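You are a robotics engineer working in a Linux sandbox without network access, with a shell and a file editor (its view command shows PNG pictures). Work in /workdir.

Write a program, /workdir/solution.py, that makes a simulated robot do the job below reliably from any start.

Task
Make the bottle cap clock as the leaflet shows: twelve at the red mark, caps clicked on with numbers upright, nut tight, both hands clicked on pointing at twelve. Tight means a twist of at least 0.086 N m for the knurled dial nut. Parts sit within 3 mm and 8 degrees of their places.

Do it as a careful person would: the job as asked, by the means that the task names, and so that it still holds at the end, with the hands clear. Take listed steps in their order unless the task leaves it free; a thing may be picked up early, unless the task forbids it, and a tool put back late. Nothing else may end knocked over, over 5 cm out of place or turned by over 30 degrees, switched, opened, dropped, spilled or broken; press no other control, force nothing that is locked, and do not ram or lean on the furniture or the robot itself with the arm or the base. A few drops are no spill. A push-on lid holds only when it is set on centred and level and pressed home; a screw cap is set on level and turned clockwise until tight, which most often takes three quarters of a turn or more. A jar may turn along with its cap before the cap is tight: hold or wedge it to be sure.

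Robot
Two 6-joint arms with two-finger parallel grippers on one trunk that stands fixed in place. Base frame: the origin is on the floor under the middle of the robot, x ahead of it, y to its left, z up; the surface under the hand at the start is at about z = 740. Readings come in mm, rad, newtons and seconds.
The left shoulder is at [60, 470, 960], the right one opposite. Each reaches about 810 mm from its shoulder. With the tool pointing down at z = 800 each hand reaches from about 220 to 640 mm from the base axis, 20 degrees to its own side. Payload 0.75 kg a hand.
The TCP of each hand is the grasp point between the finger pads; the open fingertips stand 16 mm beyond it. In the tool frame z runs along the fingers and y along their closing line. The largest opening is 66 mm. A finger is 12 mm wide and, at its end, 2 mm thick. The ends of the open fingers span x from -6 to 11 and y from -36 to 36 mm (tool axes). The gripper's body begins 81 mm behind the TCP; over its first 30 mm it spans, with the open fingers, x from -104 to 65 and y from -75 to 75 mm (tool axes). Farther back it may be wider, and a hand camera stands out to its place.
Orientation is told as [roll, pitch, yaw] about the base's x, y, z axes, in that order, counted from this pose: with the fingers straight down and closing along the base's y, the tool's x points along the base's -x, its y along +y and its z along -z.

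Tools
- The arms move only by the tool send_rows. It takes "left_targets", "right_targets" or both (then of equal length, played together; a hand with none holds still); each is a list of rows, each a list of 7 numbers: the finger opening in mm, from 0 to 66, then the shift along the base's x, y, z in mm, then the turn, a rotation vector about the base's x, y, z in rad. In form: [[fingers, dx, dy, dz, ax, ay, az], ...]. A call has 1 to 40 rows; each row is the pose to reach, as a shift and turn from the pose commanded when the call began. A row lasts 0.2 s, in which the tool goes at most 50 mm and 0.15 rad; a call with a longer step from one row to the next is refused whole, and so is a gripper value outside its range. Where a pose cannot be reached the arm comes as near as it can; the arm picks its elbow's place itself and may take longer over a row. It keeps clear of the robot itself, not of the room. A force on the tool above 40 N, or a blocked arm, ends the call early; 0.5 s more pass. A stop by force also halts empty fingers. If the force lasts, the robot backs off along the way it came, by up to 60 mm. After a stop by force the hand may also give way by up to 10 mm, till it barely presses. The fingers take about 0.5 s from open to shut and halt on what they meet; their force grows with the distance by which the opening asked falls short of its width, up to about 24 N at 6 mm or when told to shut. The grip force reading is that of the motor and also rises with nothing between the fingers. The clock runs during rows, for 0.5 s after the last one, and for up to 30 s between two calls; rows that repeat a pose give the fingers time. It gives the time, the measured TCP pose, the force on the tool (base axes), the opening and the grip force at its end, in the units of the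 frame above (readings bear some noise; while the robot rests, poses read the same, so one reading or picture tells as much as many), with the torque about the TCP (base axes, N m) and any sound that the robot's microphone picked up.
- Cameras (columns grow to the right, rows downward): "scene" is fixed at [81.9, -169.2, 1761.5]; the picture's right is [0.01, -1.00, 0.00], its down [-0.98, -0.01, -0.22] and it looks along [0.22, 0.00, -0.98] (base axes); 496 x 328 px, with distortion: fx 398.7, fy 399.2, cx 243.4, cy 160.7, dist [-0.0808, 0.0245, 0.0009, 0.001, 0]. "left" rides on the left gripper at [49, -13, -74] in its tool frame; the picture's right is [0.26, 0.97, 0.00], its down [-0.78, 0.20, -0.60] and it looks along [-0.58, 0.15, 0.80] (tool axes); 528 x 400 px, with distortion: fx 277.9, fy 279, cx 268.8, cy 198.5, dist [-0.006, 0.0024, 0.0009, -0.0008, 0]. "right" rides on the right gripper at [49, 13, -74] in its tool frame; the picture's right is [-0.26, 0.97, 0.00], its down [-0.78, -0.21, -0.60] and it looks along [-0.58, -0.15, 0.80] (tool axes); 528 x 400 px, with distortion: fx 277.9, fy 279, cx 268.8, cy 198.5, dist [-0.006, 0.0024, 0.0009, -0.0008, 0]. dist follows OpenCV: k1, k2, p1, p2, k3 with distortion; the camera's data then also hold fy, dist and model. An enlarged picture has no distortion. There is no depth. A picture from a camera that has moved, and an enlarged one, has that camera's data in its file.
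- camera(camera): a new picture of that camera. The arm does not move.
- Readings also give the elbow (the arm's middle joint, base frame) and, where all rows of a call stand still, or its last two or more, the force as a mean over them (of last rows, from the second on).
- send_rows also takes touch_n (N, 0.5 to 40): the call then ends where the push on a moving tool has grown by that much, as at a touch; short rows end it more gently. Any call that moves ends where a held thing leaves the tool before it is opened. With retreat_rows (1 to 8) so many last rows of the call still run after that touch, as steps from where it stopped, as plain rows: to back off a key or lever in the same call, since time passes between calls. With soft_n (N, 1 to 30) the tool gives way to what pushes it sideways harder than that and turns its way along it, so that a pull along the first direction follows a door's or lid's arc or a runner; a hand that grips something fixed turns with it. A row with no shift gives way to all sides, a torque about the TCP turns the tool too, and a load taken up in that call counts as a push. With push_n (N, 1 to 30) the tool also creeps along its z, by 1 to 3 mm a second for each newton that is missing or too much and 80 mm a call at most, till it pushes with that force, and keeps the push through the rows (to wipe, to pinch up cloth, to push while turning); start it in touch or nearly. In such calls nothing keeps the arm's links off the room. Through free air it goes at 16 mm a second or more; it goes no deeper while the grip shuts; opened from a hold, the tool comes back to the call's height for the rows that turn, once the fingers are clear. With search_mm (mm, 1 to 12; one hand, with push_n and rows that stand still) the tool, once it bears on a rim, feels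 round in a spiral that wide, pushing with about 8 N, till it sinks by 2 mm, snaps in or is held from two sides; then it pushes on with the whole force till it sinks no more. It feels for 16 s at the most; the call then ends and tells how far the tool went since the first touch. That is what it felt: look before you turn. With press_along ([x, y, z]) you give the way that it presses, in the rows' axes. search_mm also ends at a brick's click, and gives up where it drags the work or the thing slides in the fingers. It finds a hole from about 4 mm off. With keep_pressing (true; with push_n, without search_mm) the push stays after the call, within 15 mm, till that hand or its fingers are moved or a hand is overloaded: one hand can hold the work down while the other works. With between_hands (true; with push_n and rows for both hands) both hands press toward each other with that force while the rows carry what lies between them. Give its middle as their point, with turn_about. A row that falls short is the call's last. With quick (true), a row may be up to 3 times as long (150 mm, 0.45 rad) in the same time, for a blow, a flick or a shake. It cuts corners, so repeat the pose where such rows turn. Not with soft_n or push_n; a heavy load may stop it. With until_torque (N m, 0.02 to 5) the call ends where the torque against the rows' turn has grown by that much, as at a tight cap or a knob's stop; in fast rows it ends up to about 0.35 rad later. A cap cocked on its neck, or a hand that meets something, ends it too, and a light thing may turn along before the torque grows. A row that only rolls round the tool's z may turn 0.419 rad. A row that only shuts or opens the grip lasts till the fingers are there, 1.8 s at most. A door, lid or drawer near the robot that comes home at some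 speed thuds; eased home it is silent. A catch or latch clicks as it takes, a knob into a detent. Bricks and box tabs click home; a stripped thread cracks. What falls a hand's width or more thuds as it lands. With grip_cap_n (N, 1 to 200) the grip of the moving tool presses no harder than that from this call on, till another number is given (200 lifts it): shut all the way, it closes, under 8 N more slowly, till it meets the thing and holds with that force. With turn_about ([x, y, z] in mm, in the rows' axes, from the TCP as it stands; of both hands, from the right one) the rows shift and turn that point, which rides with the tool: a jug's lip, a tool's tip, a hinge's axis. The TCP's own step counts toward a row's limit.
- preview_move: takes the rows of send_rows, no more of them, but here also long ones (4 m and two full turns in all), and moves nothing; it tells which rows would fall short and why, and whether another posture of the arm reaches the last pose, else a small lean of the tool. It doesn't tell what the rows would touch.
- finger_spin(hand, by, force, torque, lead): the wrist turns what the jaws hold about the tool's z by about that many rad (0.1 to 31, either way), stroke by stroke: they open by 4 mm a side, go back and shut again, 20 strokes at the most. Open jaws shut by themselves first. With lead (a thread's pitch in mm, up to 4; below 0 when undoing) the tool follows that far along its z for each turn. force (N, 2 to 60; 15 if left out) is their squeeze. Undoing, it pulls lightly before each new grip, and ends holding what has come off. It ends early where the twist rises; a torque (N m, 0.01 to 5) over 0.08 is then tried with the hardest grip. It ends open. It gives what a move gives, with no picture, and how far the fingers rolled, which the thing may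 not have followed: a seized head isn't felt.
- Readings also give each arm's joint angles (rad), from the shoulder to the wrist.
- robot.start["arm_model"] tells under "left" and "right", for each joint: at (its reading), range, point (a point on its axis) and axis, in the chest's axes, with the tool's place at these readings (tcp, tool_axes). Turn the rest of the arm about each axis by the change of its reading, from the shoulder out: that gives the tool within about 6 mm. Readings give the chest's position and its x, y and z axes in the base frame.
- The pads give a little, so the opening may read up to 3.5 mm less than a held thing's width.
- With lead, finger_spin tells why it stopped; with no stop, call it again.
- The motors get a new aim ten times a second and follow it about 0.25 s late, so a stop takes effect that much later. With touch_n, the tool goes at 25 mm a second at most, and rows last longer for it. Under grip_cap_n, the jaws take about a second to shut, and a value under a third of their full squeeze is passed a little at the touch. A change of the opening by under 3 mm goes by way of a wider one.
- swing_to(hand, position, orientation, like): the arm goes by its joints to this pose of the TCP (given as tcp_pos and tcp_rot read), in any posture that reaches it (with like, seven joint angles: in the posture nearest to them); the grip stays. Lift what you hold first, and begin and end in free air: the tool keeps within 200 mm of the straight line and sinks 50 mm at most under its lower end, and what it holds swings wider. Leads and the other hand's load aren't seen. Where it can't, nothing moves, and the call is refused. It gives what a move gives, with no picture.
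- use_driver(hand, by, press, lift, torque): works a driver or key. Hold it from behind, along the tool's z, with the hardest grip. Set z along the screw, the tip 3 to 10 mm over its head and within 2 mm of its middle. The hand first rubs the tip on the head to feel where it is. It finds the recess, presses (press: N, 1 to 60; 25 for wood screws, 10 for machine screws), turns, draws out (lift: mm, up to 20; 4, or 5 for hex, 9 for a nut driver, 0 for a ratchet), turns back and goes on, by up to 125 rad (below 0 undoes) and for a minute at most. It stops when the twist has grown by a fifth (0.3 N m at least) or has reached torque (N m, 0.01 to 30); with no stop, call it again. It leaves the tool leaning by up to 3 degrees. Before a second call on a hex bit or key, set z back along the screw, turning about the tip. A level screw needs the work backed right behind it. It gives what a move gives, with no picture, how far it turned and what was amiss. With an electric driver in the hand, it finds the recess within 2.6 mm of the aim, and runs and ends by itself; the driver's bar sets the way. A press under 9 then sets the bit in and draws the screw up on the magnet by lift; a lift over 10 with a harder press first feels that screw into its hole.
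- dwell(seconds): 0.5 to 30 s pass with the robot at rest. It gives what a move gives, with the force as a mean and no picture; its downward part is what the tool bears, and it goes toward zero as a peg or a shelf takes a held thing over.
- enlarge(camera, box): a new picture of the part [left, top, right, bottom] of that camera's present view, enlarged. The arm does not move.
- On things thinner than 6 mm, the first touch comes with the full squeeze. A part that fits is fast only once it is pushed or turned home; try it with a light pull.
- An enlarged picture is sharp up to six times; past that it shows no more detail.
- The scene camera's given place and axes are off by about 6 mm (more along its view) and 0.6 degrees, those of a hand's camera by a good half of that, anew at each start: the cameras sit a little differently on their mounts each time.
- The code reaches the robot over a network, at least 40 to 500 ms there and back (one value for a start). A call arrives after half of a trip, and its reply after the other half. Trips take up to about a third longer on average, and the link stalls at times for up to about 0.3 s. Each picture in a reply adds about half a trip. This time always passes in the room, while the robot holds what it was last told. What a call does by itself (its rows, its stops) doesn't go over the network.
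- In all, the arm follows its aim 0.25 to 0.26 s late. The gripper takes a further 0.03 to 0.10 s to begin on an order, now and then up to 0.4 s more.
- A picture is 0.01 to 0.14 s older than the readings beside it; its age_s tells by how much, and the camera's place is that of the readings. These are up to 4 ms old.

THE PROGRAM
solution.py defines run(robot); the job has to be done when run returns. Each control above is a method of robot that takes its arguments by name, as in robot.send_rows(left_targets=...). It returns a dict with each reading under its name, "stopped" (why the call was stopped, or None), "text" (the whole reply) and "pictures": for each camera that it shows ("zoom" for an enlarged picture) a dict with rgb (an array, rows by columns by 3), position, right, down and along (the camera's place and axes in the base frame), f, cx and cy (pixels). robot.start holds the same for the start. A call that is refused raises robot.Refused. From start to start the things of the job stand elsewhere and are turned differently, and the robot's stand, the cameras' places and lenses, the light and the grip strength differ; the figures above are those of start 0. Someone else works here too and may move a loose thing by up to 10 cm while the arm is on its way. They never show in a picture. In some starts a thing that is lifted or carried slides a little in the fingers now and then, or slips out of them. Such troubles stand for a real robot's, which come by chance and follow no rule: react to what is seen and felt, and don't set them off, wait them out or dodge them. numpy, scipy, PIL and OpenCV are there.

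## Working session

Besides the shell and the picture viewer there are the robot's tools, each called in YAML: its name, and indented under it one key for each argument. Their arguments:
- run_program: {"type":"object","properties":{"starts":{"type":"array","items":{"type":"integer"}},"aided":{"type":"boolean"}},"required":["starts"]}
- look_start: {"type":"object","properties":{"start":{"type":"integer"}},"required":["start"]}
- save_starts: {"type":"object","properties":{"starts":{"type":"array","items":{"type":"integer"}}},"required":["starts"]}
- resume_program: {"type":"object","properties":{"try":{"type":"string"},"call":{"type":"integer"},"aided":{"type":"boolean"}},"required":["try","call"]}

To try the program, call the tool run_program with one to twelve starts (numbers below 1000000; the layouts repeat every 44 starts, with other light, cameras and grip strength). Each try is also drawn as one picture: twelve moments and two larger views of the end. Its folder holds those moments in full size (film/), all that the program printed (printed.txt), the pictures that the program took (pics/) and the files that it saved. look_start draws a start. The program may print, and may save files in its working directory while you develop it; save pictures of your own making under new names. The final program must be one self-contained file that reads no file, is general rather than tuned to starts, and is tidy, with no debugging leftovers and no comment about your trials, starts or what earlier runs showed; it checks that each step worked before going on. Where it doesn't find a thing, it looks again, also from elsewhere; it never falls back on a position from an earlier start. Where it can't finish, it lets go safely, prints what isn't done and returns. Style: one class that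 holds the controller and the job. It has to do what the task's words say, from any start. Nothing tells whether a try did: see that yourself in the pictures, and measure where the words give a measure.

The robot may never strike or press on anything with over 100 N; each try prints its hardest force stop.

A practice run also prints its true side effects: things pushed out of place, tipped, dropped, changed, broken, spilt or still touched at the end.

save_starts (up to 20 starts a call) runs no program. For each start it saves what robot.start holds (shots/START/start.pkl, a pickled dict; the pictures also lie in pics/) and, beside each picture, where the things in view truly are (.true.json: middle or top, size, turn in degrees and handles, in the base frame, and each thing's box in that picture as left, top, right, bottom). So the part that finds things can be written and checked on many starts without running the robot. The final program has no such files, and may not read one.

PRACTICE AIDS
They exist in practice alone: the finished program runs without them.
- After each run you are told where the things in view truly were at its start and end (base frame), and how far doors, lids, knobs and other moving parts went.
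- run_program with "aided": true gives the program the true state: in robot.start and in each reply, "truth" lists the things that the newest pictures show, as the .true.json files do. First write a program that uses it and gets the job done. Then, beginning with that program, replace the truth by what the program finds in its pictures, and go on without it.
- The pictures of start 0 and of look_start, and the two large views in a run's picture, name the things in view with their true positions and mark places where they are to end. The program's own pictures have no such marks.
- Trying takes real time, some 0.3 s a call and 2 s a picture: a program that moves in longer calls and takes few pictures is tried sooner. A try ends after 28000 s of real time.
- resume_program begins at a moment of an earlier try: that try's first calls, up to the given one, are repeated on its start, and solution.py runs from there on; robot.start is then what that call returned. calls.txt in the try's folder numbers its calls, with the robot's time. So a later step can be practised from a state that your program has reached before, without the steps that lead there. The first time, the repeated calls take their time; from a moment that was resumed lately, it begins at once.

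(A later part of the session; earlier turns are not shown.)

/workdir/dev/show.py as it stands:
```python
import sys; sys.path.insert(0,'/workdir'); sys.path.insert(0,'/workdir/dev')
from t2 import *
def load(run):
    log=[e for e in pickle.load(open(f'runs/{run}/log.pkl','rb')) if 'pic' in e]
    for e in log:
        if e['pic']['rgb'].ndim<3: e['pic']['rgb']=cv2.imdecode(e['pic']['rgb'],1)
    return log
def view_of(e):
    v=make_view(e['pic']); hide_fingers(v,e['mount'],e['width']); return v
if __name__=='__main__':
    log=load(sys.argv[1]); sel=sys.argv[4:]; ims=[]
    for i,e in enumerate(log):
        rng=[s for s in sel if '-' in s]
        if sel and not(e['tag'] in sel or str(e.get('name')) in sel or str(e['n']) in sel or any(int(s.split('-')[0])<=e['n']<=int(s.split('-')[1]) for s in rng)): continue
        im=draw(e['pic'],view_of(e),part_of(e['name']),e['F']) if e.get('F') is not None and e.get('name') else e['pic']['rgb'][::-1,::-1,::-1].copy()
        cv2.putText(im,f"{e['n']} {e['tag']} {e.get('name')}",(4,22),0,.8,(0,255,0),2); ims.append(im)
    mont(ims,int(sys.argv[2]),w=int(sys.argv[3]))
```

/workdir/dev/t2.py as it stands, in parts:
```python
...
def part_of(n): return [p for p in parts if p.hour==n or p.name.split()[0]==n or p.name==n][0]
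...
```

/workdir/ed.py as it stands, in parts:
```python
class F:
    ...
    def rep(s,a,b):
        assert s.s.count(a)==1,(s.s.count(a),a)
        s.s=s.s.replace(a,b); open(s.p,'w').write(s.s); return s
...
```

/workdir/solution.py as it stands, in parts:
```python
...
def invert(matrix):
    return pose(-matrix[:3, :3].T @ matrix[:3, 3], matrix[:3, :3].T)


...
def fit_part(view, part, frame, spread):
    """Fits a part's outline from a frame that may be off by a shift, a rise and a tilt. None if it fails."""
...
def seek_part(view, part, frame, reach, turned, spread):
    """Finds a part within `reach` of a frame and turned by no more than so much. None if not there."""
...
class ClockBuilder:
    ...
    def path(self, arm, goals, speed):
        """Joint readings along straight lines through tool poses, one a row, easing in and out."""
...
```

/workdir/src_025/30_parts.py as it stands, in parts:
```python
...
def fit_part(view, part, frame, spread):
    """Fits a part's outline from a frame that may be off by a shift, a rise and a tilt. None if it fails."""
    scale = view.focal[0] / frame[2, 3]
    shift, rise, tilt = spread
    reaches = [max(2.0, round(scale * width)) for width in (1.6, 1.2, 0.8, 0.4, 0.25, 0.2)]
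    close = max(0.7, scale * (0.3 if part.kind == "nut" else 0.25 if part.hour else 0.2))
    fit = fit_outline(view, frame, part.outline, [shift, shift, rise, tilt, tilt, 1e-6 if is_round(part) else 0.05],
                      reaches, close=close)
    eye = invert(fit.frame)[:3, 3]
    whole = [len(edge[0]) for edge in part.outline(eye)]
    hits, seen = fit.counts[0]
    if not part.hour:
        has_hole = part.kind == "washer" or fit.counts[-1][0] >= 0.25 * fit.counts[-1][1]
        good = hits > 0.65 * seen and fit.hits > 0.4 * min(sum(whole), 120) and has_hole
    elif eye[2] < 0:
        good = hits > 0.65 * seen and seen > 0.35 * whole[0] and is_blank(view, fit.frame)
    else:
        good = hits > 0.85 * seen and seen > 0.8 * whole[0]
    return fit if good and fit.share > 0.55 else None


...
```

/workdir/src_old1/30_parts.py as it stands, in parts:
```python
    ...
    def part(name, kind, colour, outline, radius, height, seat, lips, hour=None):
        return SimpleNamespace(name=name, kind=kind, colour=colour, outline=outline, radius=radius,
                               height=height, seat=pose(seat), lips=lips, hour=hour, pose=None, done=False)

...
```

```bash
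cd /workdir && cat > /tmp/n2.py <<'EOF'
import sys; sys.path.insert(0,'/workdir'); sys.path.insert(0,'/workdir/dev')
from show import *
import solution as S, glob
orig=S.fit_outline; got=[]
def fo(*a,**k):
    r=orig(*a,**k); got.append(r); return r
S.fit_outline=fo
for run in [f.split('/')[1] for f in sorted(glob.glob('runs/02[45]*/log.pkl'))]:
  for e in load(run):
    if e['tag']=='part' and e['name'] in('nut','washer','hour hand','minute hand') and e['F'] is None:
        got.clear(); v=view_of(e); p=part_of(e['name']); fr=invert(e['C'])@e['expected']
        S.fit_part(v,p,fr,(1.5,0.3,0.02)); S.seek_part(v,p,fr,6,0.4,(1.5,.6,.08))
        print(run,e['n'],e['name'],e['width'],[(g.counts,(invert(fr)@g.frame)[:3,3].round(1).tolist()) for g in got][:2])
EOF
python /tmp/n2.py | cut -c1-220; rm -f trace.txt
```

```text
024_start220 64 hour hand 66.0 [([(12, 80), (8, 26), (4, 20)], [-0.4, -0.6, -0.0]), ([(17, 80), (5, 26), (2, 20)], [-0.0, -2.1, 0.0])]
024_start220 65 hour hand 66.0 [([(18, 80), (3, 26), (1, 20)], [-0.1, 0.6, 0.0]), ([(11, 80), (3, 26), (3, 20)], [4.9, 1.7, -0.0])]
024_start220 71 hour hand 66.0 [([(10, 80), (5, 26), (2, 20)], [-0.1, -0.6, -0.0]), ([(24, 80), (3, 26), (1, 20)], [0.9, -2.1, 0.0])]
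024_start220 72 hour hand 66.0 [([(7, 80), (7, 26), (2, 20)], [-0.4, 0.8, -0.0]), ([(14, 80), (3, 26), (1, 20)], [-5.0, -1.9, -0.1])]
024_start220 73 hour hand 66.0 [([(2, 80), (8, 26), (2, 20)], [-0.1, -0.2, 0.0]), ([(12, 80), (1, 26), (4, 20)], [3.1, -2.7, -0.0])]
024_start220 74 hour hand 66.0 [([(13, 80), (2, 26), (1, 20)], [-0.5, -0.1, 0.0]), ([(14, 80), (3, 26), (2, 20)], [6.8, 0.8, -0.0])]
024_start220 81 hour hand 66.0 [([(10, 71), (4, 26), (10, 20)], [-0.2, 0.4, -0.0]), ([(21, 71), (2, 26), (7, 20)], [-1.8, 1.7, 0.1])]
024_start220 82 hour hand 66.0 [([(9, 73), (4, 26), (8, 20)], [0.3, -0.2, -0.0]), ([(20, 70), (3, 26), (5, 20)], [-0.2, -2.2, -0.0])]
024_start220 83 hour hand 66.0 [([(13, 80), (0, 26), (5, 20)], [-0.1, 0.5, -0.0]), ([(11, 80), (5, 26), (4, 20)], [5.8, 0.2, 0.0])]
024_start220 84 hour hand 66.0 [([(18, 59), (1, 25), (4, 20)], [-0.0, -0.2, -0.0]), ([(38, 59), (16, 16), (4, 11)], [-5.2, 0.6, 0.8])]
024_start220 85 hour hand 66.0 [([(15, 52), (8, 26), (1, 20)], [-0.5, -0.0, 0.0]), ([(14, 52), (10, 26), (1, 20)], [-0.5, -0.2, 0.1])]
024_start220 90 hour hand 66.0 [([(8, 80), (6, 26), (6, 20)], [0.2, -0.2, 0.0]), ([(11, 73), (3, 26), (6, 20)], [-4.4, 2.1, -0.1])]
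024_start220 91 hour hand 66.0 [([(22, 80), (1, 26), (6, 20)], [0.1, -0.0, 0.0]), ([(23, 80), (2, 26), (2, 20)], [5.2, -0.3, -0.0])]
024_start220 92 hour hand 66.0 [([(27, 65), (18, 26), (6, 20)], [2.4, -1.4, 0.1]), ([(40, 65), (26, 26), (4, 20)], [2.6, -1.1, 0.5])]
024_start220 93 hour hand 66.0 [([(10, 68), (5, 26), (3, 20)], [0.2, -0.6, -0.0]), ([(9, 67), (5, 26), (5, 20)], [-1.8, 1.1, -0.0])]
024_start220 96 hour hand 66.0 [([(8, 80), (1, 26), (1, 20)], [0.0, -0.2, 0.0]), ([(8, 80), (2, 26), (4, 20)], [1.4, 0.2, 0.0])]
024_start220 97 hour hand 66.0 [([(6, 80), (1, 26), (1, 20)], [-0.5, 0.2, 0.0]), ([(7, 80), (0, 26), (3, 20)], [-0.1, 0.9, -0.1])]
024_start220 98 hour hand 66.0 [([(14, 80), (7, 26), (2, 20)], [-0.3, 0.8, -0.0]), ([(11, 80), (6, 26), (3, 20)], [-0.4, 1.0, 0.0])]
024_start220 99 hour hand 66.0 [([(13, 80), (0, 26), (4, 20)], [-0.9, 0.1, 0.0]), ([(9, 80), (1, 26), (5, 20)], [5.2, -0.6, -0.1])]
024_start220 100 hour hand 66.0 [([(7, 80), (0, 26), (6, 20)], [-0.6, 0.6, -0.0]), ([(7, 80), (0, 26), (2, 20)], [0.0, 1.2, 0.1])]
024_start220 101 hour hand 66.0 [([(10, 80), (0, 26), (8, 20)], [-0.3, -0.9, 0.0]), ([(11, 80), (1, 26), (2, 20)], [-1.5, -2.1, 0.0])]
024_start220 106 hour hand 66.0 [([(7, 80), (2, 26), (0, 20)], [-0.1, 0.0, 0.0]), ([(11, 80), (10, 26), (0, 20)], [-0.5, -2.3, -0.0])]
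024_start221 62 hour hand 66.1 [([(4, 80), (5, 26), (0, 20)], [0.4, -0.0, 0.0]), ([(5, 79), (2, 17), (1, 20)], [-4.5, -3.0, 0.1])]
024_start221 63 hour hand 66.1 [([(11, 79), (1, 18), (2, 20)], [-0.5, 0.1, -0.0]), ([(13, 70), (3, 13), (2, 20)], [1.3, -3.6, 0.1])]
024_start221 64 hour hand 66.1 [([(11, 80), (0, 26), (3, 20)], [0.3, -0.5, 0.0]), ([(11, 80), (0, 26), (6, 20)], [6.2, -3.2, 0.2])]
024_start221 65 hour hand 66.1 [([(12, 80), (0, 26), (5, 20)], [-0.3, -0.8, 0.0]), ([(10, 80), (0, 26), (4, 20)], [-0.1, -3.9, 0.2])]
024_start221 66 hour hand 66.1 [([(7, 80), (2, 26), (4, 20)], [0.1, -0.9, -0.0]), ([(9, 80), (0, 26), (5, 20)], [6.0, 3.6, 0.1])]
024_start221 67 hour hand 66.1 [([(16, 80), (4, 26), (2, 20)], [-0.7, 0.2, -0.0]), ([(3, 80), (3, 26), (1, 20)], [7.5, -2.5, 0.3])]
024_start221 72 hour hand 66.1 [([(13, 80), (6, 26), (4, 20)], [0.5, -0.4, 0.0]), ([(14, 80), (9, 26), (1, 20)], [5.6, -0.8, -0.1])]
024_start221 73 hour hand 66.1 [([(7, 80), (6, 26), (2, 20)], [-0.2, -0.2, 0.0]), ([(13, 80), (3, 26), (3, 20)], [-5.5, -3.4, -0.1])]
024_start221 74 hour hand 66.1 [([(12, 80), (2, 26), (2, 20)], [-0.4, -0.1, 0.0]), ([(23, 80), (3, 26), (2, 20)], [-2.0, 3.1, -0.0])]
024_start221 81 hour hand 66.1 [([(8, 73), (3, 26), (6, 20)], [0.1, 0.1, 0.0]), ([(16, 75), (6, 26), (3, 20)], [1.7, -1.1, 0.0])]
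024_start221 82 hour hand 66.1 [([(11, 70), (6, 26), (2, 20)], [-0.1, 0.1, 0.0]), ([(19, 73), (4, 26), (2, 20)], [-3.3, 2.2, 0.0])]
024_start221 83 hour hand 66.1 [([(9, 68), (8, 26), (5, 20)], [-0.1, -0.4, 0.0]), ([(14, 66), (9, 26), (2, 20)], [-1.0, -2.5, -0.1])]
024_start221 84 hour hand 66.1 [([(8, 73), (7, 26), (1, 20)], [0.2, -0.2, -0.0]), ([(10, 72), (3, 26), (3, 20)], [1.7, -0.4, -0.0])]
024_start221 85 hour hand 66.1 [([(7, 80), (0, 26), (5, 20)], [0.5, 0.5, 0.0]), ([(5, 80), (0, 26), (5, 20)], [0.5, 0.5, 0.1])]
024_start221 86 hour hand 66.1 [([(5, 80), (3, 26), (0, 20)], [-0.2, -0.7, 0.0]), ([(6, 80), (3, 26), (3, 20)], [-5.7, -2.4, 0.0])]
024_start221 91 hour hand 66.1 [([(16, 57), (4, 26), (0, 20)], [0.8, -0.7, 0.0]), ([(32, 54), (13, 26), (11, 20)], [3.4, -1.1, 0.3])]
024_start221 92 hour hand 66.1 [([(5, 62), (10, 26), (0, 20)], [-0.1, 0.2, 0.0]), ([(11, 59), (6, 24), (0, 18)], [-5.0, -3.0, 0.1])]
024_start221 95 hour hand 66.1 [([(5, 80), (2, 26), (9, 20)], [-0.3, -0.1, -0.0]), ([(12, 80), (5, 26), (0, 20)], [5.3, 2.1, -0.0])]
024_start221 96 hour hand 66.1 [([(3, 80), (3, 26), (0, 20)], [-0.1, 0.7, -0.0]), ([(6, 79), (0, 22), (2, 20)], [0.8, -3.8, 0.0])]
024_start221 97 hour hand 66.1 [([(7, 80), (1, 26), (4, 20)], [-0.2, 0.4, 0.0]), ([(11, 78), (0, 26), (3, 20)], [5.1, 1.6, 0.1])]
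024_start221 98 hour hand 66.1 [([(9, 80), (0, 26), (3, 20)], [-0.4, 1.1, -0.0]), ([(8, 80), (0, 26), (3, 20)], [2.6, -4.1, -0.0])]
024_start221 99 hour hand 66.1 [([(8, 80), (0, 26), (6, 20)], [0.8, 0.2, -0.0]), ([(4, 80), (0, 26), (2, 20)], [1.2, 6.0, 0.0])]
024_start221 100 hour hand 66.1 [([(8, 80), (0, 26), (3, 20)], [0.2, -0.0, 0.0]), ([(4, 80), (1, 26), (5, 20)], [-1.8, 5.7, 0.1])]
024_start223 61 hour hand 65.9 [([(5, 80), (0, 26), (3, 20)], [-0.3, 0.2, 0.0]), ([(8, 80), (1, 26), (10, 20)], [-5.4, -3.4, -0.0])]
024_start223 62 hour hand 65.9 [([(12, 80), (0, 26), (3, 20)], [1.1, 0.6, 0.1]), ([(8, 80), (0, 26), (4, 20)], [5.7, 2.2, 0.0])]
024_start223 67 hour hand 65.9 [([(14, 78), (4, 26), (4, 20)], [-0.4, -0.6, -0.0]), ([(19, 80), (12, 26), (2, 20)], [5.8, -1.0, -0.1])]
024_start223 74 hour hand 65.9 [([(6, 57), (0, 26), (0, 20)], [0.7, -0.5, 0.0]), ([(9, 51), (3, 26), (2, 20)], [0.8, -4.1, 0.0])]
024_start223 75 hour hand 65.9 [([(15, 57), (5, 26), (3, 20)], [0.6, 0.6, -0.0]), ([(17, 56), (2, 26), (3, 20)], [4.1, 1.1, -0.1])]
024_start223 76 hour hand 65.9 [([(9, 80), (0, 26), (3, 20)], [-0.6, -0.5, 0.0]), ([(7, 79), (0, 26), (3, 20)], [-4.2, -0.0, 0.0])]
024_start223 81 hour hand 65.9 [([(9, 80), (5, 26), (1, 20)], [0.0, 0.3, 0.0]), ([(13, 80), (2, 26), (1, 20)], [2.8, 1.9, 0.0])]
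024_start223 82 hour hand 65.9 [([(7, 80), (2, 26), (3, 20)], [-0.7, 0.6, 0.0]), ([(16, 75), (3, 26), (1, 20)], [2.9, -0.7, 0.1])]
024_start223 83 hour hand 65.9 [([(40, 80), (22, 26), (9, 20)], [-0.1, -0.2, 0.4]), ([(41, 80), (26, 26), (5, 20)], [-0.1, 0.1, 0.6])]
024_start223 84 hour hand 65.9 [([(10, 80), (4, 26), (0, 20)], [0.7, 0.5, -0.0]), ([(12, 80), (5, 26), (0, 20)], [-1.6, 2.3, 0.0])]
024_start223 87 hour hand 65.9 [([(9, 80), (0, 26), (2, 20)], [1.0, 0.4, 0.0]), ([(8, 80), (2, 26), (4, 20)], [-6.2, 4.1, 0.0])]
024_start223 88 hour hand 65.9 [([(15, 80), (0, 26), (3, 20)], [0.8, -0.4, 0.0]), ([(8, 80), (3, 26), (0, 20)], [5.6, -3.9, -0.0])]
024_start223 89 hour hand 65.9 [([(3, 80), (0, 26), (5, 20)], [0.1, 0.1, -0.0]), ([(4, 80), (1, 26), (3, 20)], [-4.8, -3.7, -0.0])]
024_start226 63 hour hand 65.9 [([(10, 80), (3, 23), (5, 20)], [-0.5, -0.5, -0.0]), ([(10, 77), (3, 16), (5, 20)], [-2.0, -1.8, -0.1])]
024_start226 64 hour hand 65.9 [([(24, 80), (0, 26), (1, 20)], [0.5, -0.3, -0.0]), ([(18, 78), (0, 26), (8, 20)], [-2.0, 0.4, -0.3])]
024_start226 65 hour hand 65.9 [([(11, 80), (0, 26), (3, 20)], [0.4, 0.0, 0.0]), ([(11, 80), (0, 26), (9, 20)], [-0.7, 3.7, 0.1])]
024_start226 66 hour hand 65.9 [([(12, 80), (0, 26), (8, 20)], [-0.8, -0.3, -0.0]), ([(11, 80), (0, 26), (8, 20)], [-5.0, 2.9, 0.1])]
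024_start226 67 hour hand 65.9 [([(11, 80), (0, 26), (8, 20)], [-0.3, -1.7, 0.1]), ([(9, 80), (0, 26), (6, 20)], [-5.2, -1.8, 0.0])]
024_start226 68 hour hand 65.9 [([(7, 80), (0, 26), (2, 20)], [1.1, 0.3, 0.1]), ([(13, 80), (0, 26), (9, 20)], [1.1, 3.0, 0.0])]
024_start226 69 hour hand 65.9 [([(6, 80), (2, 26), (5, 20)], [-0.3, -0.7, -0.0]), ([(10, 80), (0, 26), (6, 20)], [6.0, 4.1, 0.1])]
024_start226 74 hour hand 65.9 [([(17, 80), (8, 26), (8, 20)], [-0.2, 0.0, 0.0]), ([(25, 80), (6, 26), (4, 20)], [-0.6, -2.0, 0.2])]
024_start226 75 hour hand 65.9 [([(14, 80), (6, 26), (6, 20)], [0.1, -0.5, 0.0]), ([(15, 80), (10, 26), (7, 20)], [6.1, -0.5, -0.1])]
024_start226 76 hour hand 65.9 [([(9, 80), (9, 26), (7, 20)], [0.2, -0.6, -0.0]), ([(15, 80), (2, 26), (4, 20)], [6.1, -0.4, 0.1])]
024_start226 83 hour hand 65.9 [([(8, 73), (2, 26), (4, 20)], [0.4, 0.0, -0.0]), ([(10, 72), (3, 26), (2, 20)], [1.1, -2.0, -0.0])]
024_start226 84 hour hand 65.9 [([(16, 71), (1, 26), (3, 20)], [0.2, -0.5, -0.0]), ([(17, 71), (2, 26), (1, 20)], [-2.9, 1.2, 0.0])]
024_start226 89 hour hand 65.9 [([(42, 80), (13, 26), (6, 20)], [1.2, -0.2, -0.0]), ([(42, 80), (13, 26), (8, 20)], [1.1, 0.0, 0.6])]
024_start226 90 hour hand 65.9 [([(8, 80), (5, 26), (0, 20)], [-0.5, 0.4, -0.0]), ([(10, 80), (10, 26), (0, 20)], [-0.6, 1.9, -0.1])]
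024_start226 91 hour hand 65.9 [([(14, 80), (6, 26), (3, 20)], [-0.8, -0.6, -0.0]), ([(13, 80), (7, 26), (2, 20)], [-3.3, 0.2, -0.2])]
024_start226 92 hour hand 65.9 [([(19, 80), (3, 26), (1, 20)], [-1.6, -0.2, 0.0]), ([(24, 69), (2, 26), (0, 20)], [3.8, -0.1, 0.0])]
024_start226 95 hour hand 65.9 [([(5, 80), (3, 26), (0, 20)], [0.3, 0.6, -0.0]), ([(6, 80), (0, 26), (4, 20)], [-6.3, 4.0, 0.0])]
024_start226 96 hour hand 65.9 [([(8, 80), (0, 26), (3, 20)], [-0.3, -0.4, 0.0]), ([(6, 80), (0, 26), (2, 20)], [6.1, 4.6, -0.1])]
024_start226 97 hour hand 65.9 [([(8, 80), (0, 26), (1, 20)], [-0.7, -1.4, 0.0]), ([(6, 80), (0, 26), (2, 20)], [-0.4, -1.5, -0.0])]
024_start226 98 hour hand 65.9 [([(15, 80), (1, 26), (2, 20)], [0.4, -0.7, -0.0]), ([(11, 80), (2, 26), (0, 20)], [-6.8, -4.0, -0.0])]
024_start226 102 hour hand 65.9 [([(11, 80), (2, 26), (3, 20)], [0.2, 0.8, -0.0]), ([(10, 80), (1, 26), (3, 20)], [1.3, -0.4, 0.1])]
024_start229 65 hour hand 65.9 [([(14, 80), (5, 26), (2, 20)], [-0.1, -0.9, -0.0]), ([(22, 80), (6, 26), (0, 20)], [4.7, -1.7, -0.0])]
024_start229 66 hour hand 65.9 [([(7, 80), (6, 26), (2, 20)], [-0.7, 0.1, 0.0]), ([(8, 80), (3, 26), (1, 20)], [4.3, 0.4, 0.1])]
024_start229 73 hour hand 65.9 [([(5, 63), (1, 26), (6, 20)], [-0.5, 0.2, 0.0]), ([(10, 59), (3, 26), (7, 20)], [0.9, -2.6, -0.0])]
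024_start229 74 hour hand 65.9 [([(6, 59), (2, 26), (2, 20)], [-0.4, 0.1, 0.0]), ([(14, 58), (2, 26), (5, 20)], [-2.5, -0.5, -0.0])]
024_start229 75 hour hand 65.9 [([(10, 80), (0, 26), (3, 20)], [0.4, -1.0, -0.0]), ([(8, 80), (0, 26), (3, 20)], [-2.9, -1.0, -0.0])]
024_start229 76 minute hand 65.9 [([(33, 56), (15, 26), (16, 20)], [1.9, -0.2, -0.0]), ([(40, 56), (14, 26), (12, 20)], [1.9, 0.0, -0.1])]
024_start229 77 minute hand 65.9 [([(9, 101), (0, 26), (0, 20)], [-0.0, -0.3, 0.0]), ([(16, 99), (0, 26), (0, 20)], [3.1, -2.1, 0.1])]
024_start229 82 hour hand 65.9 [([(40, 80), (25, 26), (8, 20)], [0.8, -0.5, 0.3]), ([(47, 80), (26, 26), (6, 20)], [0.8, -0.2, 0.4])]
024_start229 83 hour hand 65.9 [([(16, 80), (2, 26), (8, 20)], [-0.2, 0.1, -0.0]), ([(19, 77), (5, 26), (4, 20)], [-2.8, 2.4, 0.1])]
024_start229 84 hour hand 65.9 [([(12, 79), (3, 26), (2, 20)], [0.5, -0.4, 0.0]), ([(24, 75), (3, 26), (5, 20)], [0.2, -2.9, 0.0])]
024_start229 85 hour hand 65.9 [([(9, 80), (4, 26), (0, 20)], [-0.0, 0.0, -0.0]), ([(15, 80), (4, 26), (0, 20)], [-0.5, 1.0, 0.0])]
024_start229 88 hour hand 65.9 [([(10, 80), (4, 26), (2, 20)], [0.4, -0.5, -0.0]), ([(9, 80), (5, 26), (1, 20)], [1.2, -0.7, 0.0])]
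024_start229 89 hour hand 65.9 [([(8, 80), (1, 26), (2, 20)], [-0.7, -0.5, 0.0]), ([(10, 80), (1, 26), (2, 20)], [-5.1, -4.2, 0.0])]
024_start229 93 hour hand 65.9 [([(7, 80), (2, 26), (2, 20)], [-0.4, -0.1, -0.0]), ([(12, 80), (2, 26), (4, 20)], [1.7, 0.6, 0.0])]
024_start229 94 hour hand 65.9 [([(7, 80), (0, 26), (1, 20)], [0.1, -0.2, -0.0]), ([(9, 80), (8, 26), (0, 20)], [-0.9, -2.6, 0.1])]
024_start231 64 hour hand 66.0 [([(17, 80), (5, 26), (7, 20)], [-0.2, -0.4, -0.0]), ([(18, 80), (9, 26), (2, 20)], [1.4, -0.9, 0.1])]
024_start231 68 hour hand 66.0 [([(18, 80), (6, 26), (3, 20)], [0.2, -0.2, -0.0]), ([(14, 80), (5, 26), (2, 20)], [0.3, -1.2, -0.0])]
024_start231 69 hour hand 66.0 [([(16, 80), (5, 26), (4, 20)], [-0.4, -0.1, 0.0]), ([(27, 80), (4, 26), (4, 20)], [1.8, -0.5, 0.0])]
024_start231 70 hour hand 66.0 [([(16, 80), (5, 26), (7, 20)], [-0.4, -0.4, 0.0]), ([(19, 80), (7, 26), (6, 20)], [0.3, -3.1, 0.1])]
024_start231 80 hour hand 66.0 [([(12, 80), (0, 26), (4, 20)], [0.3, 0.4, 0.0]), ([(68, 80), (24, 26), (3, 20)], [0.1, -1.5, 0.6])]
024_start231 81 hour hand 66.0 [([(5, 80), (4, 26), (0, 20)], [0.4, 1.0, 0.0]), ([(13, 80), (9, 26), (0, 20)], [-1.0, 3.5, -0.0])]
024_start231 82 hour hand 66.0 [([(7, 61), (2, 26), (3, 20)], [0.2, -0.4, 0.0]), ([(7, 59), (7, 26), (4, 20)], [0.6, -1.2, -0.0])]
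024_start231 83 hour hand 66.0 [([(14, 55), (2, 26), (2, 20)], [-0.7, -0.4, 0.0]), ([(13, 58), (1, 24), (4, 20)], [-4.2, -1.7, 0.1])]
024_start231 86 hour hand 66.0 [([(12, 80), (6, 26), (0, 20)], [-0.1, 0.1, -0.0]), ([(21, 80), (4, 26), (0, 20)], [0.1, 2.5, 0.0])]
024_start231 87 hour hand 66.0 [([(10, 80), (0, 26), (1, 20)], [0.1, -0.3, -0.0]), ([(20, 76), (2, 26), (1, 20)], [4.6, -0.8, -0.0])]
024_start231 88 hour hand 66.0 [([(18, 66), (4, 26), (5, 20)], [-0.5, 0.1, -0.0]), ([(50, 64), (22, 26), (4, 20)], [3.9, -1.6, 0.6])]
024_start231 89 hour hand 66.0 [([(8, 66), (8, 26), (0, 20)], [0.1, 0.7, 0.0]), ([(7, 65), (4, 26), (0, 20)], [-2.1, 1.8, 0.1])]
024_start231 92 hour hand 66.0 [([(8, 80), (5, 26), (0, 20)], [0.1, -0.6, -0.0]), ([(7, 80), (6, 26), (0, 20)], [-1.7, -2.0, 0.0])]
024_start231 93 hour hand 66.0 [([(47, 80), (25, 26), (17, 20)], [0.7, 0.3, 0.3]), ([(52, 80), (25, 26), (17, 20)], [0.8, 0.4, 0.7])]
024_start231 94 hour hand 66.0 [([(8, 80), (2, 26), (3, 20)], [0.8, 0.1, -0.0]), ([(7, 80), (5, 26), (2, 20)], [1.8, 0.1, -0.1])]
024_start231 95 hour hand 66.0 [([(11, 80), (0, 26), (4, 20)], [1.6, -0.1, -0.0]), ([(12, 80), (0, 26), (4, 20)], [-1.8, -0.4, -0.0])]
024_start231 96 hour hand 66.0 [([(11, 80), (1, 26), (1, 20)], [0.2, 0.5, -0.0]), ([(12, 80), (3, 26), (0, 20)], [-5.3, 1.4, 0.1])]
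024_start233 60 hour hand 66.1 [([(7, 80), (5, 26), (6, 20)], [-0.4, 0.6, -0.0]), ([(9, 80), (0, 26), (8, 20)], [-5.7, -5.6, -0.1])]
024_start233 65 hour hand 66.1 [([(14, 80), (2, 26), (2, 20)], [-0.2, -0.3, 0.0]), ([(17, 80), (6, 26), (0, 20)], [5.5, -1.2, -0.0])]
024_start233 66 hour hand 66.1 [([(12, 80), (2, 26), (0, 20)], [0.3, 0.5, 0.0]), ([(14, 80), (2, 26), (1, 20)], [4.5, -0.8, -0.1])]
< truncated lines 115-364 >
... [([(2, 80), (0, 26), (1, 20)], [-0.5, -0.1, -0.0]), ([(7, 80), (5, 26), (0, 20)], [0.0, -6.8, 0.2])]
025_start278 93 hour hand 66.0 [([(1, 76), (0, 26), (4, 20)], [0.7, 1.2, 0.0]), ([(12, 80), (0, 26), (0, 20)], [1.2, 6.7, 0.1])]
025_start278 96 hour hand 66.0 [([(6, 80), (1, 26), (3, 20)], [0.5, 0.1, -0.0]), ([(5, 80), (3, 26), (3, 20)], [0.7, -0.9, 0.0])]
025_start278 97 hour hand 66.0 [([(3, 80), (1, 26), (6, 20)], [-0.5, 0.4, -0.0]), ([(13, 80), (4, 26), (1, 20)], [4.1, 4.8, 0.1])]
025_start278 806 washer 13.9 [([(8, 27), (10, 24)], [1.0, -0.8, 0.0]), ([(15, 27), (9, 24)], [-0.6, 0.6, 0.0])]
025_start279 89 hour hand 66.0 [([(22, 80), (11, 26), (4, 20)], [-0.1, -0.3, -0.1]), ([(25, 80), (3, 26), (5, 20)], [-0.9, -1.8, -0.1])]
025_start279 90 hour hand 66.0 [([(10, 80), (6, 26), (4, 20)], [0.1, -0.4, 0.0]), ([(18, 80), (9, 26), (3, 20)], [0.8, 1.3, 0.1])]
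025_start279 99 hour hand 66.0 [([(6, 80), (5, 26), (3, 20)], [0.8, 0.4, -0.0]), ([(9, 80), (2, 26), (4, 20)], [1.7, 0.8, -0.1])]
025_start279 100 hour hand 66.0 [([(8, 71), (5, 26), (1, 20)], [0.4, -0.6, 0.0]), ([(12, 67), (9, 26), (1, 20)], [1.7, 1.3, -0.1])]
025_start279 101 hour hand 66.0 [([(4, 80), (1, 26), (2, 20)], [-0.5, -0.3, -0.0]), ([(9, 80), (1, 17), (0, 20)], [-3.4, 2.5, -0.1])]
025_start279 102 hour hand 66.0 [([(29, 65), (4, 26), (1, 20)], [-1.0, -0.1, 0.1]), ([(49, 62), (22, 26), (3, 20)], [-2.6, -0.1, 0.5])]
025_start279 103 hour hand 66.0 [([(17, 80), (4, 26), (0, 20)], [0.2, 1.1, -0.0]), ([(7, 80), (1, 26), (3, 20)], [1.6, -4.8, 0.0])]
025_start279 104 hour hand 66.0 [([(2, 67), (1, 26), (2, 20)], [-0.3, 0.6, -0.0]), ([(15, 72), (3, 26), (0, 20)], [2.6, -4.4, 0.1])]
025_start279 105 minute hand 66.0 [([(31, 79), (3, 26), (4, 20)], [0.3, -1.1, 0.0]), ([(48, 76), (17, 26), (4, 20)], [3.0, -0.8, 0.3])]
025_start279 106 minute hand 66.0 [([(12, 97), (0, 26), (0, 20)], [0.5, 1.4, 0.0]), ([(16, 94), (1, 26), (0, 20)], [-3.3, 1.9, -0.0])]
025_start279 109 hour hand 66.0 [([(19, 80), (4, 26), (5, 20)], [-0.1, 0.5, 0.0]), ([(27, 80), (8, 26), (3, 20)], [3.1, 2.3, 0.1])]
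025_start279 110 hour hand 66.0 [([(10, 80), (5, 26), (4, 20)], [-0.5, 0.9, 0.0]), ([(25, 80), (9, 26), (2, 20)], [3.7, 2.0, 0.1])]
025_start279 111 hour hand 66.0 [([(14, 80), (5, 26), (2, 20)], [0.1, 0.0, -0.0]), ([(16, 80), (3, 26), (2, 20)], [-0.0, -1.1, 0.0])]
025_start279 112 hour hand 66.0 [([(20, 80), (12, 26), (2, 20)], [-0.5, 0.8, -0.1]), ([(43, 80), (25, 26), (3, 20)], [1.6, -1.3, 0.5])]
025_start279 113 hour hand 66.0 [([(9, 80), (8, 26), (0, 20)], [-0.4, 0.2, -0.0]), ([(13, 80), (5, 26), (0, 20)], [-2.3, 0.9, 0.0])]
025_start279 114 hour hand 66.0 [([(3, 80), (3, 26), (6, 20)], [0.4, -0.3, -0.0]), ([(6, 80), (3, 26), (4, 20)], [-0.5, 4.2, 0.1])]
025_start279 899 nut 18.3 [([(15, 39), (12, 30)], [0.8, 0.5, 0.1]), ([(13, 44), (13, 30)], [-1.1, 1.7, -0.1])]
025_start279 902 nut 18.3 [([(11, 38), (14, 30)], [0.5, -0.1, 0.1]), ([(23, 41), (29, 30)], [-1.9, 0.6, -0.3])]
025_start285 61 hour hand 66.0 [([(4, 80), (1, 26), (4, 20)], [-0.1, -0.2, 0.0]), ([(5, 80), (3, 26), (0, 20)], [-6.4, 1.3, -0.0])]
025_start285 62 hour hand 66.0 [([(5, 80), (0, 26), (4, 20)], [0.1, -0.2, 0.0]), ([(8, 80), (0, 26), (4, 20)], [-6.2, -3.6, 0.1])]
025_start285 63 hour hand 66.0 [([(7, 80), (2, 26), (3, 20)], [-0.2, 0.4, 0.0]), ([(12, 80), (0, 26), (6, 20)], [6.3, 3.5, 0.0])]
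025_start285 68 hour hand 66.0 [([(13, 80), (5, 26), (3, 20)], [-0.0, -0.7, 0.0]), ([(14, 80), (5, 26), (7, 20)], [2.5, -2.1, 0.0])]
025_start285 69 hour hand 66.0 [([(6, 80), (6, 26), (2, 20)], [0.2, -0.1, 0.0]), ([(13, 80), (3, 26), (2, 20)], [6.0, -0.2, -0.1])]
025_start285 70 hour hand 66.0 [([(19, 80), (1, 26), (2, 20)], [-0.8, -0.0, 0.0]), ([(15, 80), (2, 26), (1, 20)], [4.7, -0.5, 0.0])]
025_start285 77 hour hand 66.0 [([(7, 80), (0, 26), (4, 20)], [0.2, 0.4, -0.0]), ([(8, 80), (3, 26), (2, 20)], [1.0, 2.9, -0.0])]
025_start285 78 hour hand 66.0 [([(9, 80), (0, 26), (3, 20)], [-0.5, -0.3, 0.0]), ([(9, 80), (0, 26), (3, 20)], [-1.3, -0.1, -0.1])]
025_start285 79 hour hand 66.0 [([(11, 80), (0, 26), (4, 20)], [0.5, -0.2, -0.0]), ([(13, 80), (0, 26), (8, 20)], [-1.9, 1.2, 0.1])]
025_start285 80 minute hand 66.0 [([(31, 58), (2, 26), (3, 20)], [-0.3, -0.6, 0.0]), ([(33, 54), (15, 26), (20, 20)], [3.1, -0.8, 0.0])]
025_start285 81 minute hand 66.0 [([(11, 87), (0, 9), (0, 0)], [-0.8, 0.9, 0.0]), ([(18, 86), (0, 5), (0, 0)], [-2.7, -1.2, -0.0])]
025_start285 82 minute hand 66.0 [([(14, 101), (0, 26), (0, 20)], [0.7, -0.6, 0.0]), ([(16, 98), (0, 26), (0, 20)], [3.6, -0.8, 0.0])]
025_start285 87 hour hand 66.0 [([(17, 80), (5, 26), (4, 20)], [0.1, 0.6, 0.0]), ([(22, 80), (6, 26), (6, 20)], [2.1, 2.9, 0.1])]
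025_start285 88 hour hand 66.0 [([(10, 80), (6, 26), (4, 20)], [-0.6, 0.3, 0.0]), ([(17, 78), (6, 26), (3, 20)], [4.1, -0.9, 0.1])]
025_start285 89 hour hand 66.0 [([(39, 80), (13, 26), (18, 20)], [-0.1, -0.4, -0.0]), ([(40, 80), (26, 26), (6, 20)], [-0.3, 0.4, 0.9])]
025_start285 90 hour hand 66.0 [([(12, 80), (5, 26), (3, 20)], [0.4, 0.4, 0.1]), ([(14, 80), (9, 26), (0, 20)], [-1.6, 1.7, 0.1])]
025_start285 91 hour hand 66.0 [([(4, 78), (0, 26), (3, 20)], [0.5, 0.5, -0.0]), ([(3, 80), (2, 26), (4, 20)], [1.2, 2.6, -0.0])]
025_start285 92 hour hand 66.0 [([(7, 71), (0, 26), (4, 20)], [0.2, -0.4, -0.0]), ([(8, 63), (2, 26), (0, 20)], [1.9, -5.1, -0.1])]
025_start285 95 hour hand 66.0 [([(7, 80), (6, 26), (2, 20)], [-0.8, -0.5, -0.0]), ([(7, 80), (6, 26), (2, 20)], [-0.9, -0.4, -0.1])]
025_start285 96 hour hand 66.0 [([(13, 80), (1, 26), (3, 20)], [0.0, -0.4, 0.0]), ([(13, 80), (2, 26), (1, 20)], [-5.7, -5.3, -0.0])]
025_start285 100 hour hand 66.0 [([(9, 80), (4, 26), (4, 20)], [0.4, 0.1, 0.0]), ([(17, 80), (3, 26), (3, 20)], [0.3, 1.2, 0.0])]
025_start286 68 hour hand 66.0 [([(17, 80), (9, 26), (0, 20)], [0.1, -0.7, 0.0]), ([(24, 80), (6, 26), (1, 20)], [2.9, -1.4, 0.1])]
025_start286 69 hour hand 66.0 [([(15, 80), (3, 26), (0, 20)], [-1.3, -0.2, 0.0]), ([(4, 71), (6, 26), (1, 20)], [2.5, 0.3, -0.1])]
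025_start286 81 hour hand 66.0 [([(20, 80), (10, 26), (5, 20)], [0.4, 0.8, 0.0]), ([(25, 80), (9, 26), (5, 20)], [-0.7, 2.8, 0.1])]
025_start286 82 hour hand 66.0 [([(16, 80), (6, 26), (3, 20)], [-0.3, 0.0, -0.0]), ([(22, 80), (5, 26), (5, 20)], [5.8, -0.4, 0.1])]
025_start286 83 hour hand 66.0 [([(44, 78), (13, 26), (7, 20)], [1.2, -1.0, -0.0]), ([(41, 76), (13, 26), (12, 20)], [1.0, -0.7, 0.8])]
025_start286 84 hour hand 66.0 [([(19, 80), (4, 26), (3, 20)], [-0.1, 0.2, 0.1]), ([(13, 76), (6, 26), (5, 20)], [-2.8, 1.2, -0.1])]
025_start286 87 hour hand 66.0 [([(11, 80), (3, 26), (9, 20)], [0.1, 0.2, -0.0]), ([(11, 80), (6, 26), (6, 20)], [0.8, -1.6, -0.1])]
025_start286 88 hour hand 66.0 [([(10, 80), (4, 26), (3, 20)], [0.0, 0.1, -0.0]), ([(12, 80), (5, 26), (2, 20)], [2.2, -0.6, -0.1])]
025_start286 89 hour hand 66.0 [([(10, 80), (0, 26), (3, 20)], [0.3, 0.4, 0.0]), ([(7, 74), (1, 14), (6, 20)], [6.5, 5.8, 0.0])]
025_start286 90 hour hand 66.0 [([(5, 80), (0, 26), (6, 20)], [0.2, 0.6, -0.0]), ([(13, 80), (0, 26), (3, 20)], [4.8, 3.1, -0.1])]
025_start286 94 hour hand 66.0 [([(17, 80), (8, 26), (3, 20)], [-0.0, 0.3, -0.0]), ([(15, 80), (3, 26), (6, 20)], [4.3, 0.7, 0.1])]
025_start286 95 hour hand 66.0 [([(9, 80), (7, 26), (2, 20)], [0.5, -0.7, -0.0]), ([(15, 80), (8, 26), (3, 20)], [-3.0, -1.4, 0.0])]
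025_start286 96 hour hand 66.0 [([(10, 80), (1, 26), (7, 20)], [-1.0, -0.5, 0.0]), ([(23, 80), (1, 26), (3, 20)], [-3.4, -0.1, 0.1])]
025_start287 63 hour hand 66.0 [([(6, 80), (3, 26), (2, 20)], [-0.0, -0.1, 0.0]), ([(7, 80), (2, 26), (3, 20)], [6.1, -0.4, 0.1])]
025_start287 64 hour hand 66.0 [([(12, 80), (0, 26), (3, 20)], [-0.5, -0.7, 0.0]), ([(10, 80), (0, 26), (5, 20)], [3.0, -2.5, 0.1])]
025_start287 65 hour hand 66.0 [([(11, 80), (0, 26), (3, 20)], [0.8, -0.5, 0.0]), ([(10, 80), (0, 26), (6, 20)], [-5.4, -2.9, 0.1])]
025_start287 66 hour hand 66.0 [([(6, 80), (3, 26), (4, 20)], [-0.2, 0.0, 0.0]), ([(6, 80), (6, 26), (1, 20)], [-0.1, -1.4, -0.1])]
025_start287 71 hour hand 66.0 [([(16, 80), (5, 26), (6, 20)], [0.1, 0.1, -0.0]), ([(28, 80), (10, 26), (1, 20)], [3.1, -1.4, -0.0])]
025_start287 72 hour hand 66.0 [([(12, 80), (5, 26), (1, 20)], [0.5, -0.5, -0.1]), ([(16, 78), (6, 26), (2, 20)], [4.9, 1.0, -0.1])]
025_start287 79 hour hand 66.0 [([(7, 80), (3, 26), (6, 20)], [-0.7, -0.4, -0.0]), ([(14, 80), (10, 26), (1, 20)], [6.4, 3.3, -0.0])]
025_start287 84 hour hand 66.0 [([(15, 80), (4, 26), (6, 20)], [0.2, 0.1, 0.0]), ([(25, 78), (5, 26), (5, 20)], [-5.2, 3.6, -0.0])]
025_start287 85 hour hand 66.0 [([(11, 80), (4, 26), (3, 20)], [0.1, 0.5, -0.0]), ([(16, 77), (4, 26), (2, 20)], [-1.2, -2.3, 0.1])]
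025_start287 86 hour hand 66.0 [([(42, 80), (13, 26), (6, 20)], [1.0, -1.3, 0.0]), ([(51, 80), (13, 26), (7, 20)], [0.8, -1.2, 0.4])]
025_start287 87 hour hand 66.0 [([(11, 80), (4, 26), (0, 20)], [0.6, 0.1, -0.0]), ([(14, 78), (4, 26), (0, 20)], [-2.7, 1.4, -0.1])]
025_start287 90 hour hand 66.0 [([(6, 80), (4, 26), (3, 20)], [0.5, -0.4, 0.0]), ([(4, 80), (5, 26), (2, 20)], [2.3, -0.3, -0.0])]
025_start287 91 hour hand 66.0 [([(4, 80), (0, 26), (5, 20)], [0.3, 0.5, -0.0]), ([(8, 80), (1, 26), (2, 20)], [-0.6, -3.8, -0.0])]
025_start287 92 hour hand 66.0 [([(3, 80), (0, 26), (7, 20)], [-0.5, -0.4, 0.0]), ([(5, 80), (1, 26), (4, 20)], [-3.5, 4.6, 0.0])]
025_start287 96 hour hand 66.0 [([(10, 80), (3, 26), (7, 20)], [0.7, -0.4, 0.0]), ([(13, 80), (3, 26), (4, 20)], [3.0, 0.5, -0.0])]
025_start287 97 hour hand 66.0 [([(15, 80), (0, 26), (2, 20)], [-0.9, -0.4, 0.0]), ([(15, 80), (0, 26), (0, 20)], [-3.6, -1.0, -0.0])]
025_start288 64 hour hand 66.0 [([(9, 80), (6, 26), (3, 20)], [0.3, -0.5, -0.0]), ([(18, 80), (4, 26), (2, 20)], [3.6, -1.5, -0.1])]
025_start288 65 hour hand 66.0 [([(11, 80), (3, 26), (2, 20)], [-0.3, -0.1, -0.0]), ([(12, 80), (0, 26), (2, 20)], [-4.6, 2.5, 0.1])]
025_start288 66 hour hand 66.0 [([(10, 80), (0, 26), (4, 20)], [-0.4, 0.2, 0.0]), ([(9, 80), (0, 26), (3, 20)], [-4.6, -2.7, 0.0])]
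025_start288 67 hour hand 66.0 [([(4, 80), (2, 26), (2, 20)], [0.4, -0.3, 0.0]), ([(9, 80), (0, 26), (2, 20)], [-3.4, -4.7, 0.2])]
025_start288 73 hour hand 66.0 [([(15, 80), (9, 26), (2, 20)], [-0.1, -0.3, -0.0]), ([(12, 80), (5, 26), (5, 20)], [6.2, -1.0, 0.0])]
025_start288 74 hour hand 66.0 [([(8, 80), (3, 26), (3, 20)], [0.1, -0.2, -0.0]), ([(15, 80), (12, 26), (2, 20)], [6.2, 0.9, 0.1])]
025_start288 75 hour hand 66.0 [([(15, 80), (5, 26), (1, 20)], [-0.5, 0.4, 0.1]), ([(16, 80), (3, 26), (0, 20)], [5.6, -0.3, -0.1])]
025_start288 82 hour hand 66.0 [([(8, 80), (1, 23), (1, 20)], [-0.6, 0.2, 0.0]), ([(14, 80), (5, 18), (2, 20)], [6.0, 2.0, -0.1])]
025_start288 83 hour hand 66.0 [([(16, 80), (1, 26), (5, 20)], [0.6, -0.7, 0.0]), ([(23, 80), (0, 26), (5, 20)], [-3.7, -2.3, 0.0])]
025_start288 84 hour hand 66.0 [([(4, 80), (1, 26), (6, 20)], [-1.0, 0.6, -0.0]), ([(10, 80), (3, 26), (3, 20)], [-2.8, 4.9, 0.0])]
025_start288 85 hour hand 66.0 [([(10, 80), (0, 26), (3, 20)], [-0.7, 0.2, 0.0]), ([(8, 80), (0, 26), (6, 20)], [-6.0, 2.0, 0.1])]
025_start288 86 hour hand 66.0 [([(12, 80), (0, 26), (4, 20)], [-0.2, -1.0, 0.0]), ([(7, 80), (2, 26), (3, 20)], [-0.4, 0.8, -0.0])]
025_start288 87 hour hand 66.0 [([(11, 80), (0, 26), (4, 20)], [0.8, -0.4, 0.0]), ([(6, 80), (3, 26), (1, 20)], [4.1, 1.8, -0.1])]
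025_start288 88 minute hand 66.0 [([(27, 55), (2, 26), (3, 20)], [-0.4, -0.4, 0.0]), ([(32, 50), (14, 26), (20, 20)], [3.3, -0.6, -0.1])]
025_start288 94 hour hand 66.0 [([(12, 80), (5, 26), (2, 20)], [0.3, 0.8, 0.0]), ([(17, 80), (8, 26), (4, 20)], [-0.4, 2.8, -0.1])]
025_start288 95 hour hand 66.0 [([(10, 80), (4, 26), (3, 20)], [0.6, 1.0, 0.0]), ([(16, 80), (9, 26), (4, 20)], [5.0, 1.8, 0.0])]
025_start288 96 hour hand 66.0 [([(40, 80), (20, 26), (9, 20)], [1.6, -0.2, 0.5]), ([(43, 80), (13, 26), (8, 20)], [1.5, -0.0, 0.5])]
025_start288 97 hour hand 66.0 [([(7, 80), (7, 26), (0, 20)], [-0.8, 0.2, 0.0]), ([(9, 80), (10, 26), (0, 20)], [-0.4, 1.1, 0.2])]
025_start288 98 hour hand 66.0 [([(4, 80), (0, 26), (4, 20)], [-0.3, -1.2, -0.0]), ([(9, 80), (0, 26), (0, 20)], [0.6, 7.2, 0.2])]
025_start288 99 hour hand 66.0 [([(2, 80), (0, 26), (1, 20)], [-1.0, -0.0, -0.0]), ([(6, 80), (0, 26), (0, 20)], [-3.0, -7.1, 0.2])]
025_start288 102 hour hand 66.0 [([(9, 80), (1, 26), (4, 20)], [-0.2, 0.7, -0.0]), ([(4, 80), (6, 26), (2, 20)], [-0.0, -1.8, 0.1])]
025_start288 103 hour hand 66.0 [([(19, 80), (1, 26), (0, 20)], [-0.3, 0.8, 0.0]), ([(9, 80), (2, 26), (0, 20)], [5.6, -2.3, -0.0])]
025_start289 64 hour hand 66.0 [([(5, 80), (5, 26), (2, 20)], [-0.1, 0.8, -0.0]), ([(14, 80), (2, 24), (6, 20)], [2.7, -2.1, -0.1])]
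025_start289 65 hour hand 66.0 [([(23, 80), (0, 26), (5, 20)], [-0.2, 0.7, -0.0]), ([(23, 80), (1, 26), (6, 20)], [1.0, 0.8, -0.1])]
025_start289 66 hour hand 66.0 [([(3, 80), (2, 26), (6, 20)], [-0.2, -0.1, 0.0]), ([(18, 80), (1, 26), (0, 20)], [3.6, -4.9, 0.0])]
025_start289 71 hour hand 66.0 [([(18, 80), (7, 26), (5, 20)], [0.4, 0.0, 0.0]), ([(20, 80), (10, 26), (5, 20)], [3.7, -0.9, 0.0])]
025_start289 72 hour hand 66.0 [([(10, 80), (4, 26), (7, 20)], [-0.6, 0.4, -0.0]), ([(15, 80), (9, 26), (5, 20)], [2.9, 1.3, 0.0])]
025_start289 79 hour hand 66.0 [([(13, 59), (0, 16), (0, 15)], [0.3, -0.8, 0.0]), ([(11, 57), (3, 14), (1, 11)], [0.6, -3.9, -0.0])]
025_start289 80 hour hand 66.0 [([(12, 52), (0, 20), (7, 20)], [0.0, 0.3, 0.0]), ([(15, 54), (0, 17), (3, 14)], [-1.9, 3.5, -0.0])]
025_start289 81 hour hand 66.0 [([(10, 80), (0, 26), (4, 20)], [1.0, -0.7, 0.0]), ([(7, 78), (0, 26), (3, 20)], [4.9, -2.5, 0.1])]
025_start289 82 hour hand 66.0 [([(5, 80), (0, 26), (4, 20)], [-0.4, -0.2, 0.0]), ([(8, 80), (0, 26), (4, 20)], [-2.5, 3.0, -0.0])]
025_start289 87 hour hand 66.0 [([(13, 80), (7, 26), (4, 20)], [0.5, 0.4, 0.0]), ([(15, 80), (3, 26), (2, 20)], [4.9, 0.9, -0.0])]
025_start289 88 hour hand 66.0 [([(17, 78), (9, 26), (13, 20)], [2.4, -0.6, 0.2]), ([(42, 80), (13, 26), (8, 20)], [2.3, -0.4, 0.3])]
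025_start289 89 hour hand 66.0 [([(13, 74), (3, 26), (1, 20)], [-1.1, -0.0, 0.1]), ([(20, 74), (1, 26), (0, 20)], [-1.7, 0.1, 0.1])]
025_start289 90 hour hand 66.0 [([(5, 79), (7, 26), (0, 20)], [0.5, -0.1, -0.0]), ([(10, 78), (6, 26), (0, 20)], [-2.2, 2.1, 0.1])]
025_start289 93 hour hand 66.0 [([(7, 80), (0, 26), (0, 20)], [-0.6, 0.8, -0.0]), ([(10, 80), (1, 26), (0, 20)], [3.9, 0.0, -0.0])]
025_start289 94 hour hand 66.0 [([(8, 80), (0, 26), (5, 20)], [-0.1, 0.2, -0.0]), ([(5, 80), (1, 26), (2, 20)], [-1.6, 5.5, -0.1])]
025_start289 95 hour hand 66.0 [([(2, 80), (0, 26), (6, 20)], [-0.6, -0.0, -0.0]), ([(6, 80), (1, 26), (3, 20)], [-1.7, -4.4, -0.0])]
025_start289 99 hour hand 66.0 [([(8, 80), (7, 26), (4, 20)], [0.1, 0.6, 0.0]), ([(11, 80), (3, 26), (3, 20)], [2.0, 0.4, 0.0])]
025_start289 100 hour hand 66.0 [([(8, 80), (1, 26), (2, 20)], [0.5, -0.4, 0.0]), ([(17, 80), (0, 26), (4, 20)], [-4.1, 1.2, 0.0])]
```

```bash
cd /workdir && cat > /tmp/e4.py <<'EOF'
import sys; sys.path.insert(0,'/workdir')
from ed import F
f=F('30_parts.py')
f.rep('''        good = hits > 0.65 * seen and fit.hits > 0.4 * min(sum(whole), 120) and has_hole
''','''        least = 0.5 if part.kind == "nut" and fit.share > 0.7 else 0.65
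        good = hits > least * seen and fit.hits > 0.4 * min(sum(whole), 120) and has_hole
''')
EOF
python /tmp/e4.py; cat > final.py <<'EOF'
import glob,re,ast,sys
text=''.join(open(f).read() for f in sorted(glob.glob('/workdir/src/[0-9]*.py')))
lines=[l for l in text.split('\n') if not re.match(r'\s*(if \w+: )?debug\(',l)]
text='\n'.join(lines).rstrip('\n')+'\n'
assert 'debug' not in text
ast.parse(text)
open(sys.argv[1] if len(sys.argv)>1 else '/workdir/solution.py','w').write(text)
for i,l in enumerate(text.split('\n'),1):
    if len(l)>120: print(i,len(l),l.strip()[:100])
print(len(lines),'lines')
EOF
python final.py /tmp/final.py; python - <<'EOF'
import ast,collections
src=open('/tmp/final.py').read(); t=ast.parse(src)
import re
names=collections.Counter(re.findall(r'[A-Za-z_]\w*',src))
for n in ast.walk(t):
    if isinstance(n,(ast.FunctionDef,ast.ClassDef)) and names[n.name]<2: print('unused def',n.name)
for n in t.body:
    if isinstance(n,ast.Assign):
        for x in ast.walk(n.targets[0]):
            if isinstance(x,ast.Name) and names[x.id]<2: print('unused const',x.id)
for f in ast.walk(t):
    if isinstance(f,ast.FunctionDef):
        st={x.id for x in ast.walk(f) if isinstance(x,ast.Name) and isinstance(x.ctx,ast.Store)}|{a.arg for a in f.args.args}
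        ld={x.id for x in ast.walk(f) if isinstance(x,ast.Name) and isinstance(x.ctx,ast.Load)}
        u=st-ld-{'_'}
        if u: print(f.name,u)
at=collections.Counter(x.attr for x in ast.walk(t) if isinstance(x,ast.Attribute) and isinstance(x.ctx,ast.Load))
for x in ast.walk(t):
    if isinstance(x,ast.Call) and getattr(x.func,'id','')=='SimpleNamespace':
        print([k.arg for k in x.keywords if not at[k.arg]])
print({x.attr for x in ast.walk(t) if isinstance(x,ast.Attribute) and isinstance(x.ctx,ast.Store) and not at[x.attr]})
print([c for c in ("light","dark","white","wood","red","teal","yellow","blue","not red") if src.count(f'"{c}"')<2])
EOF
grep -n "covariance" /tmp/final.py | head -4
```

```text
426 121 scores += (np.clip(sample(image, pixels) - face - 0.15, 0, 0.4) * is_seen(view, points, pixels)).mea
1153 121 """Looks over the table, nearest to a place first, until it has seen these parts. Each time from ano
1337 124 there = self.crowding(arm, raised(target @ grip, part.heights[-1]), width_at(part, grip) + PLAYS[0],
1755 123 lying = [part for part in self.parts if not part.done and part.pose is not None and not self.is_on_d
1838 122 if is_near_seat(part, error) and part.kind == "hand" and part.fell and part.presses >= 2 and not par
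1931 lines
unused def __init__
aim {'self'}
load {'self'}
holds {'self'}
lose {'self'}
plan {'opening'}
[]
[]
[]
[]
set()
['not red']
298:    share and number of points within `close` pixels of an edge, and the covariance left.
326:        covariance=np.linalg.inv(normal) * np.outer(spread, spread))
793:        self.covariance = np.diag(np.r_[ARM_ERRORS, ARM_ERRORS, 100, 100, 3, 1] ** 2)
862:            gain = self.covariance @ slope.T @ np.linalg.inv(slope @ self.covariance @ slope.T + noise)
```

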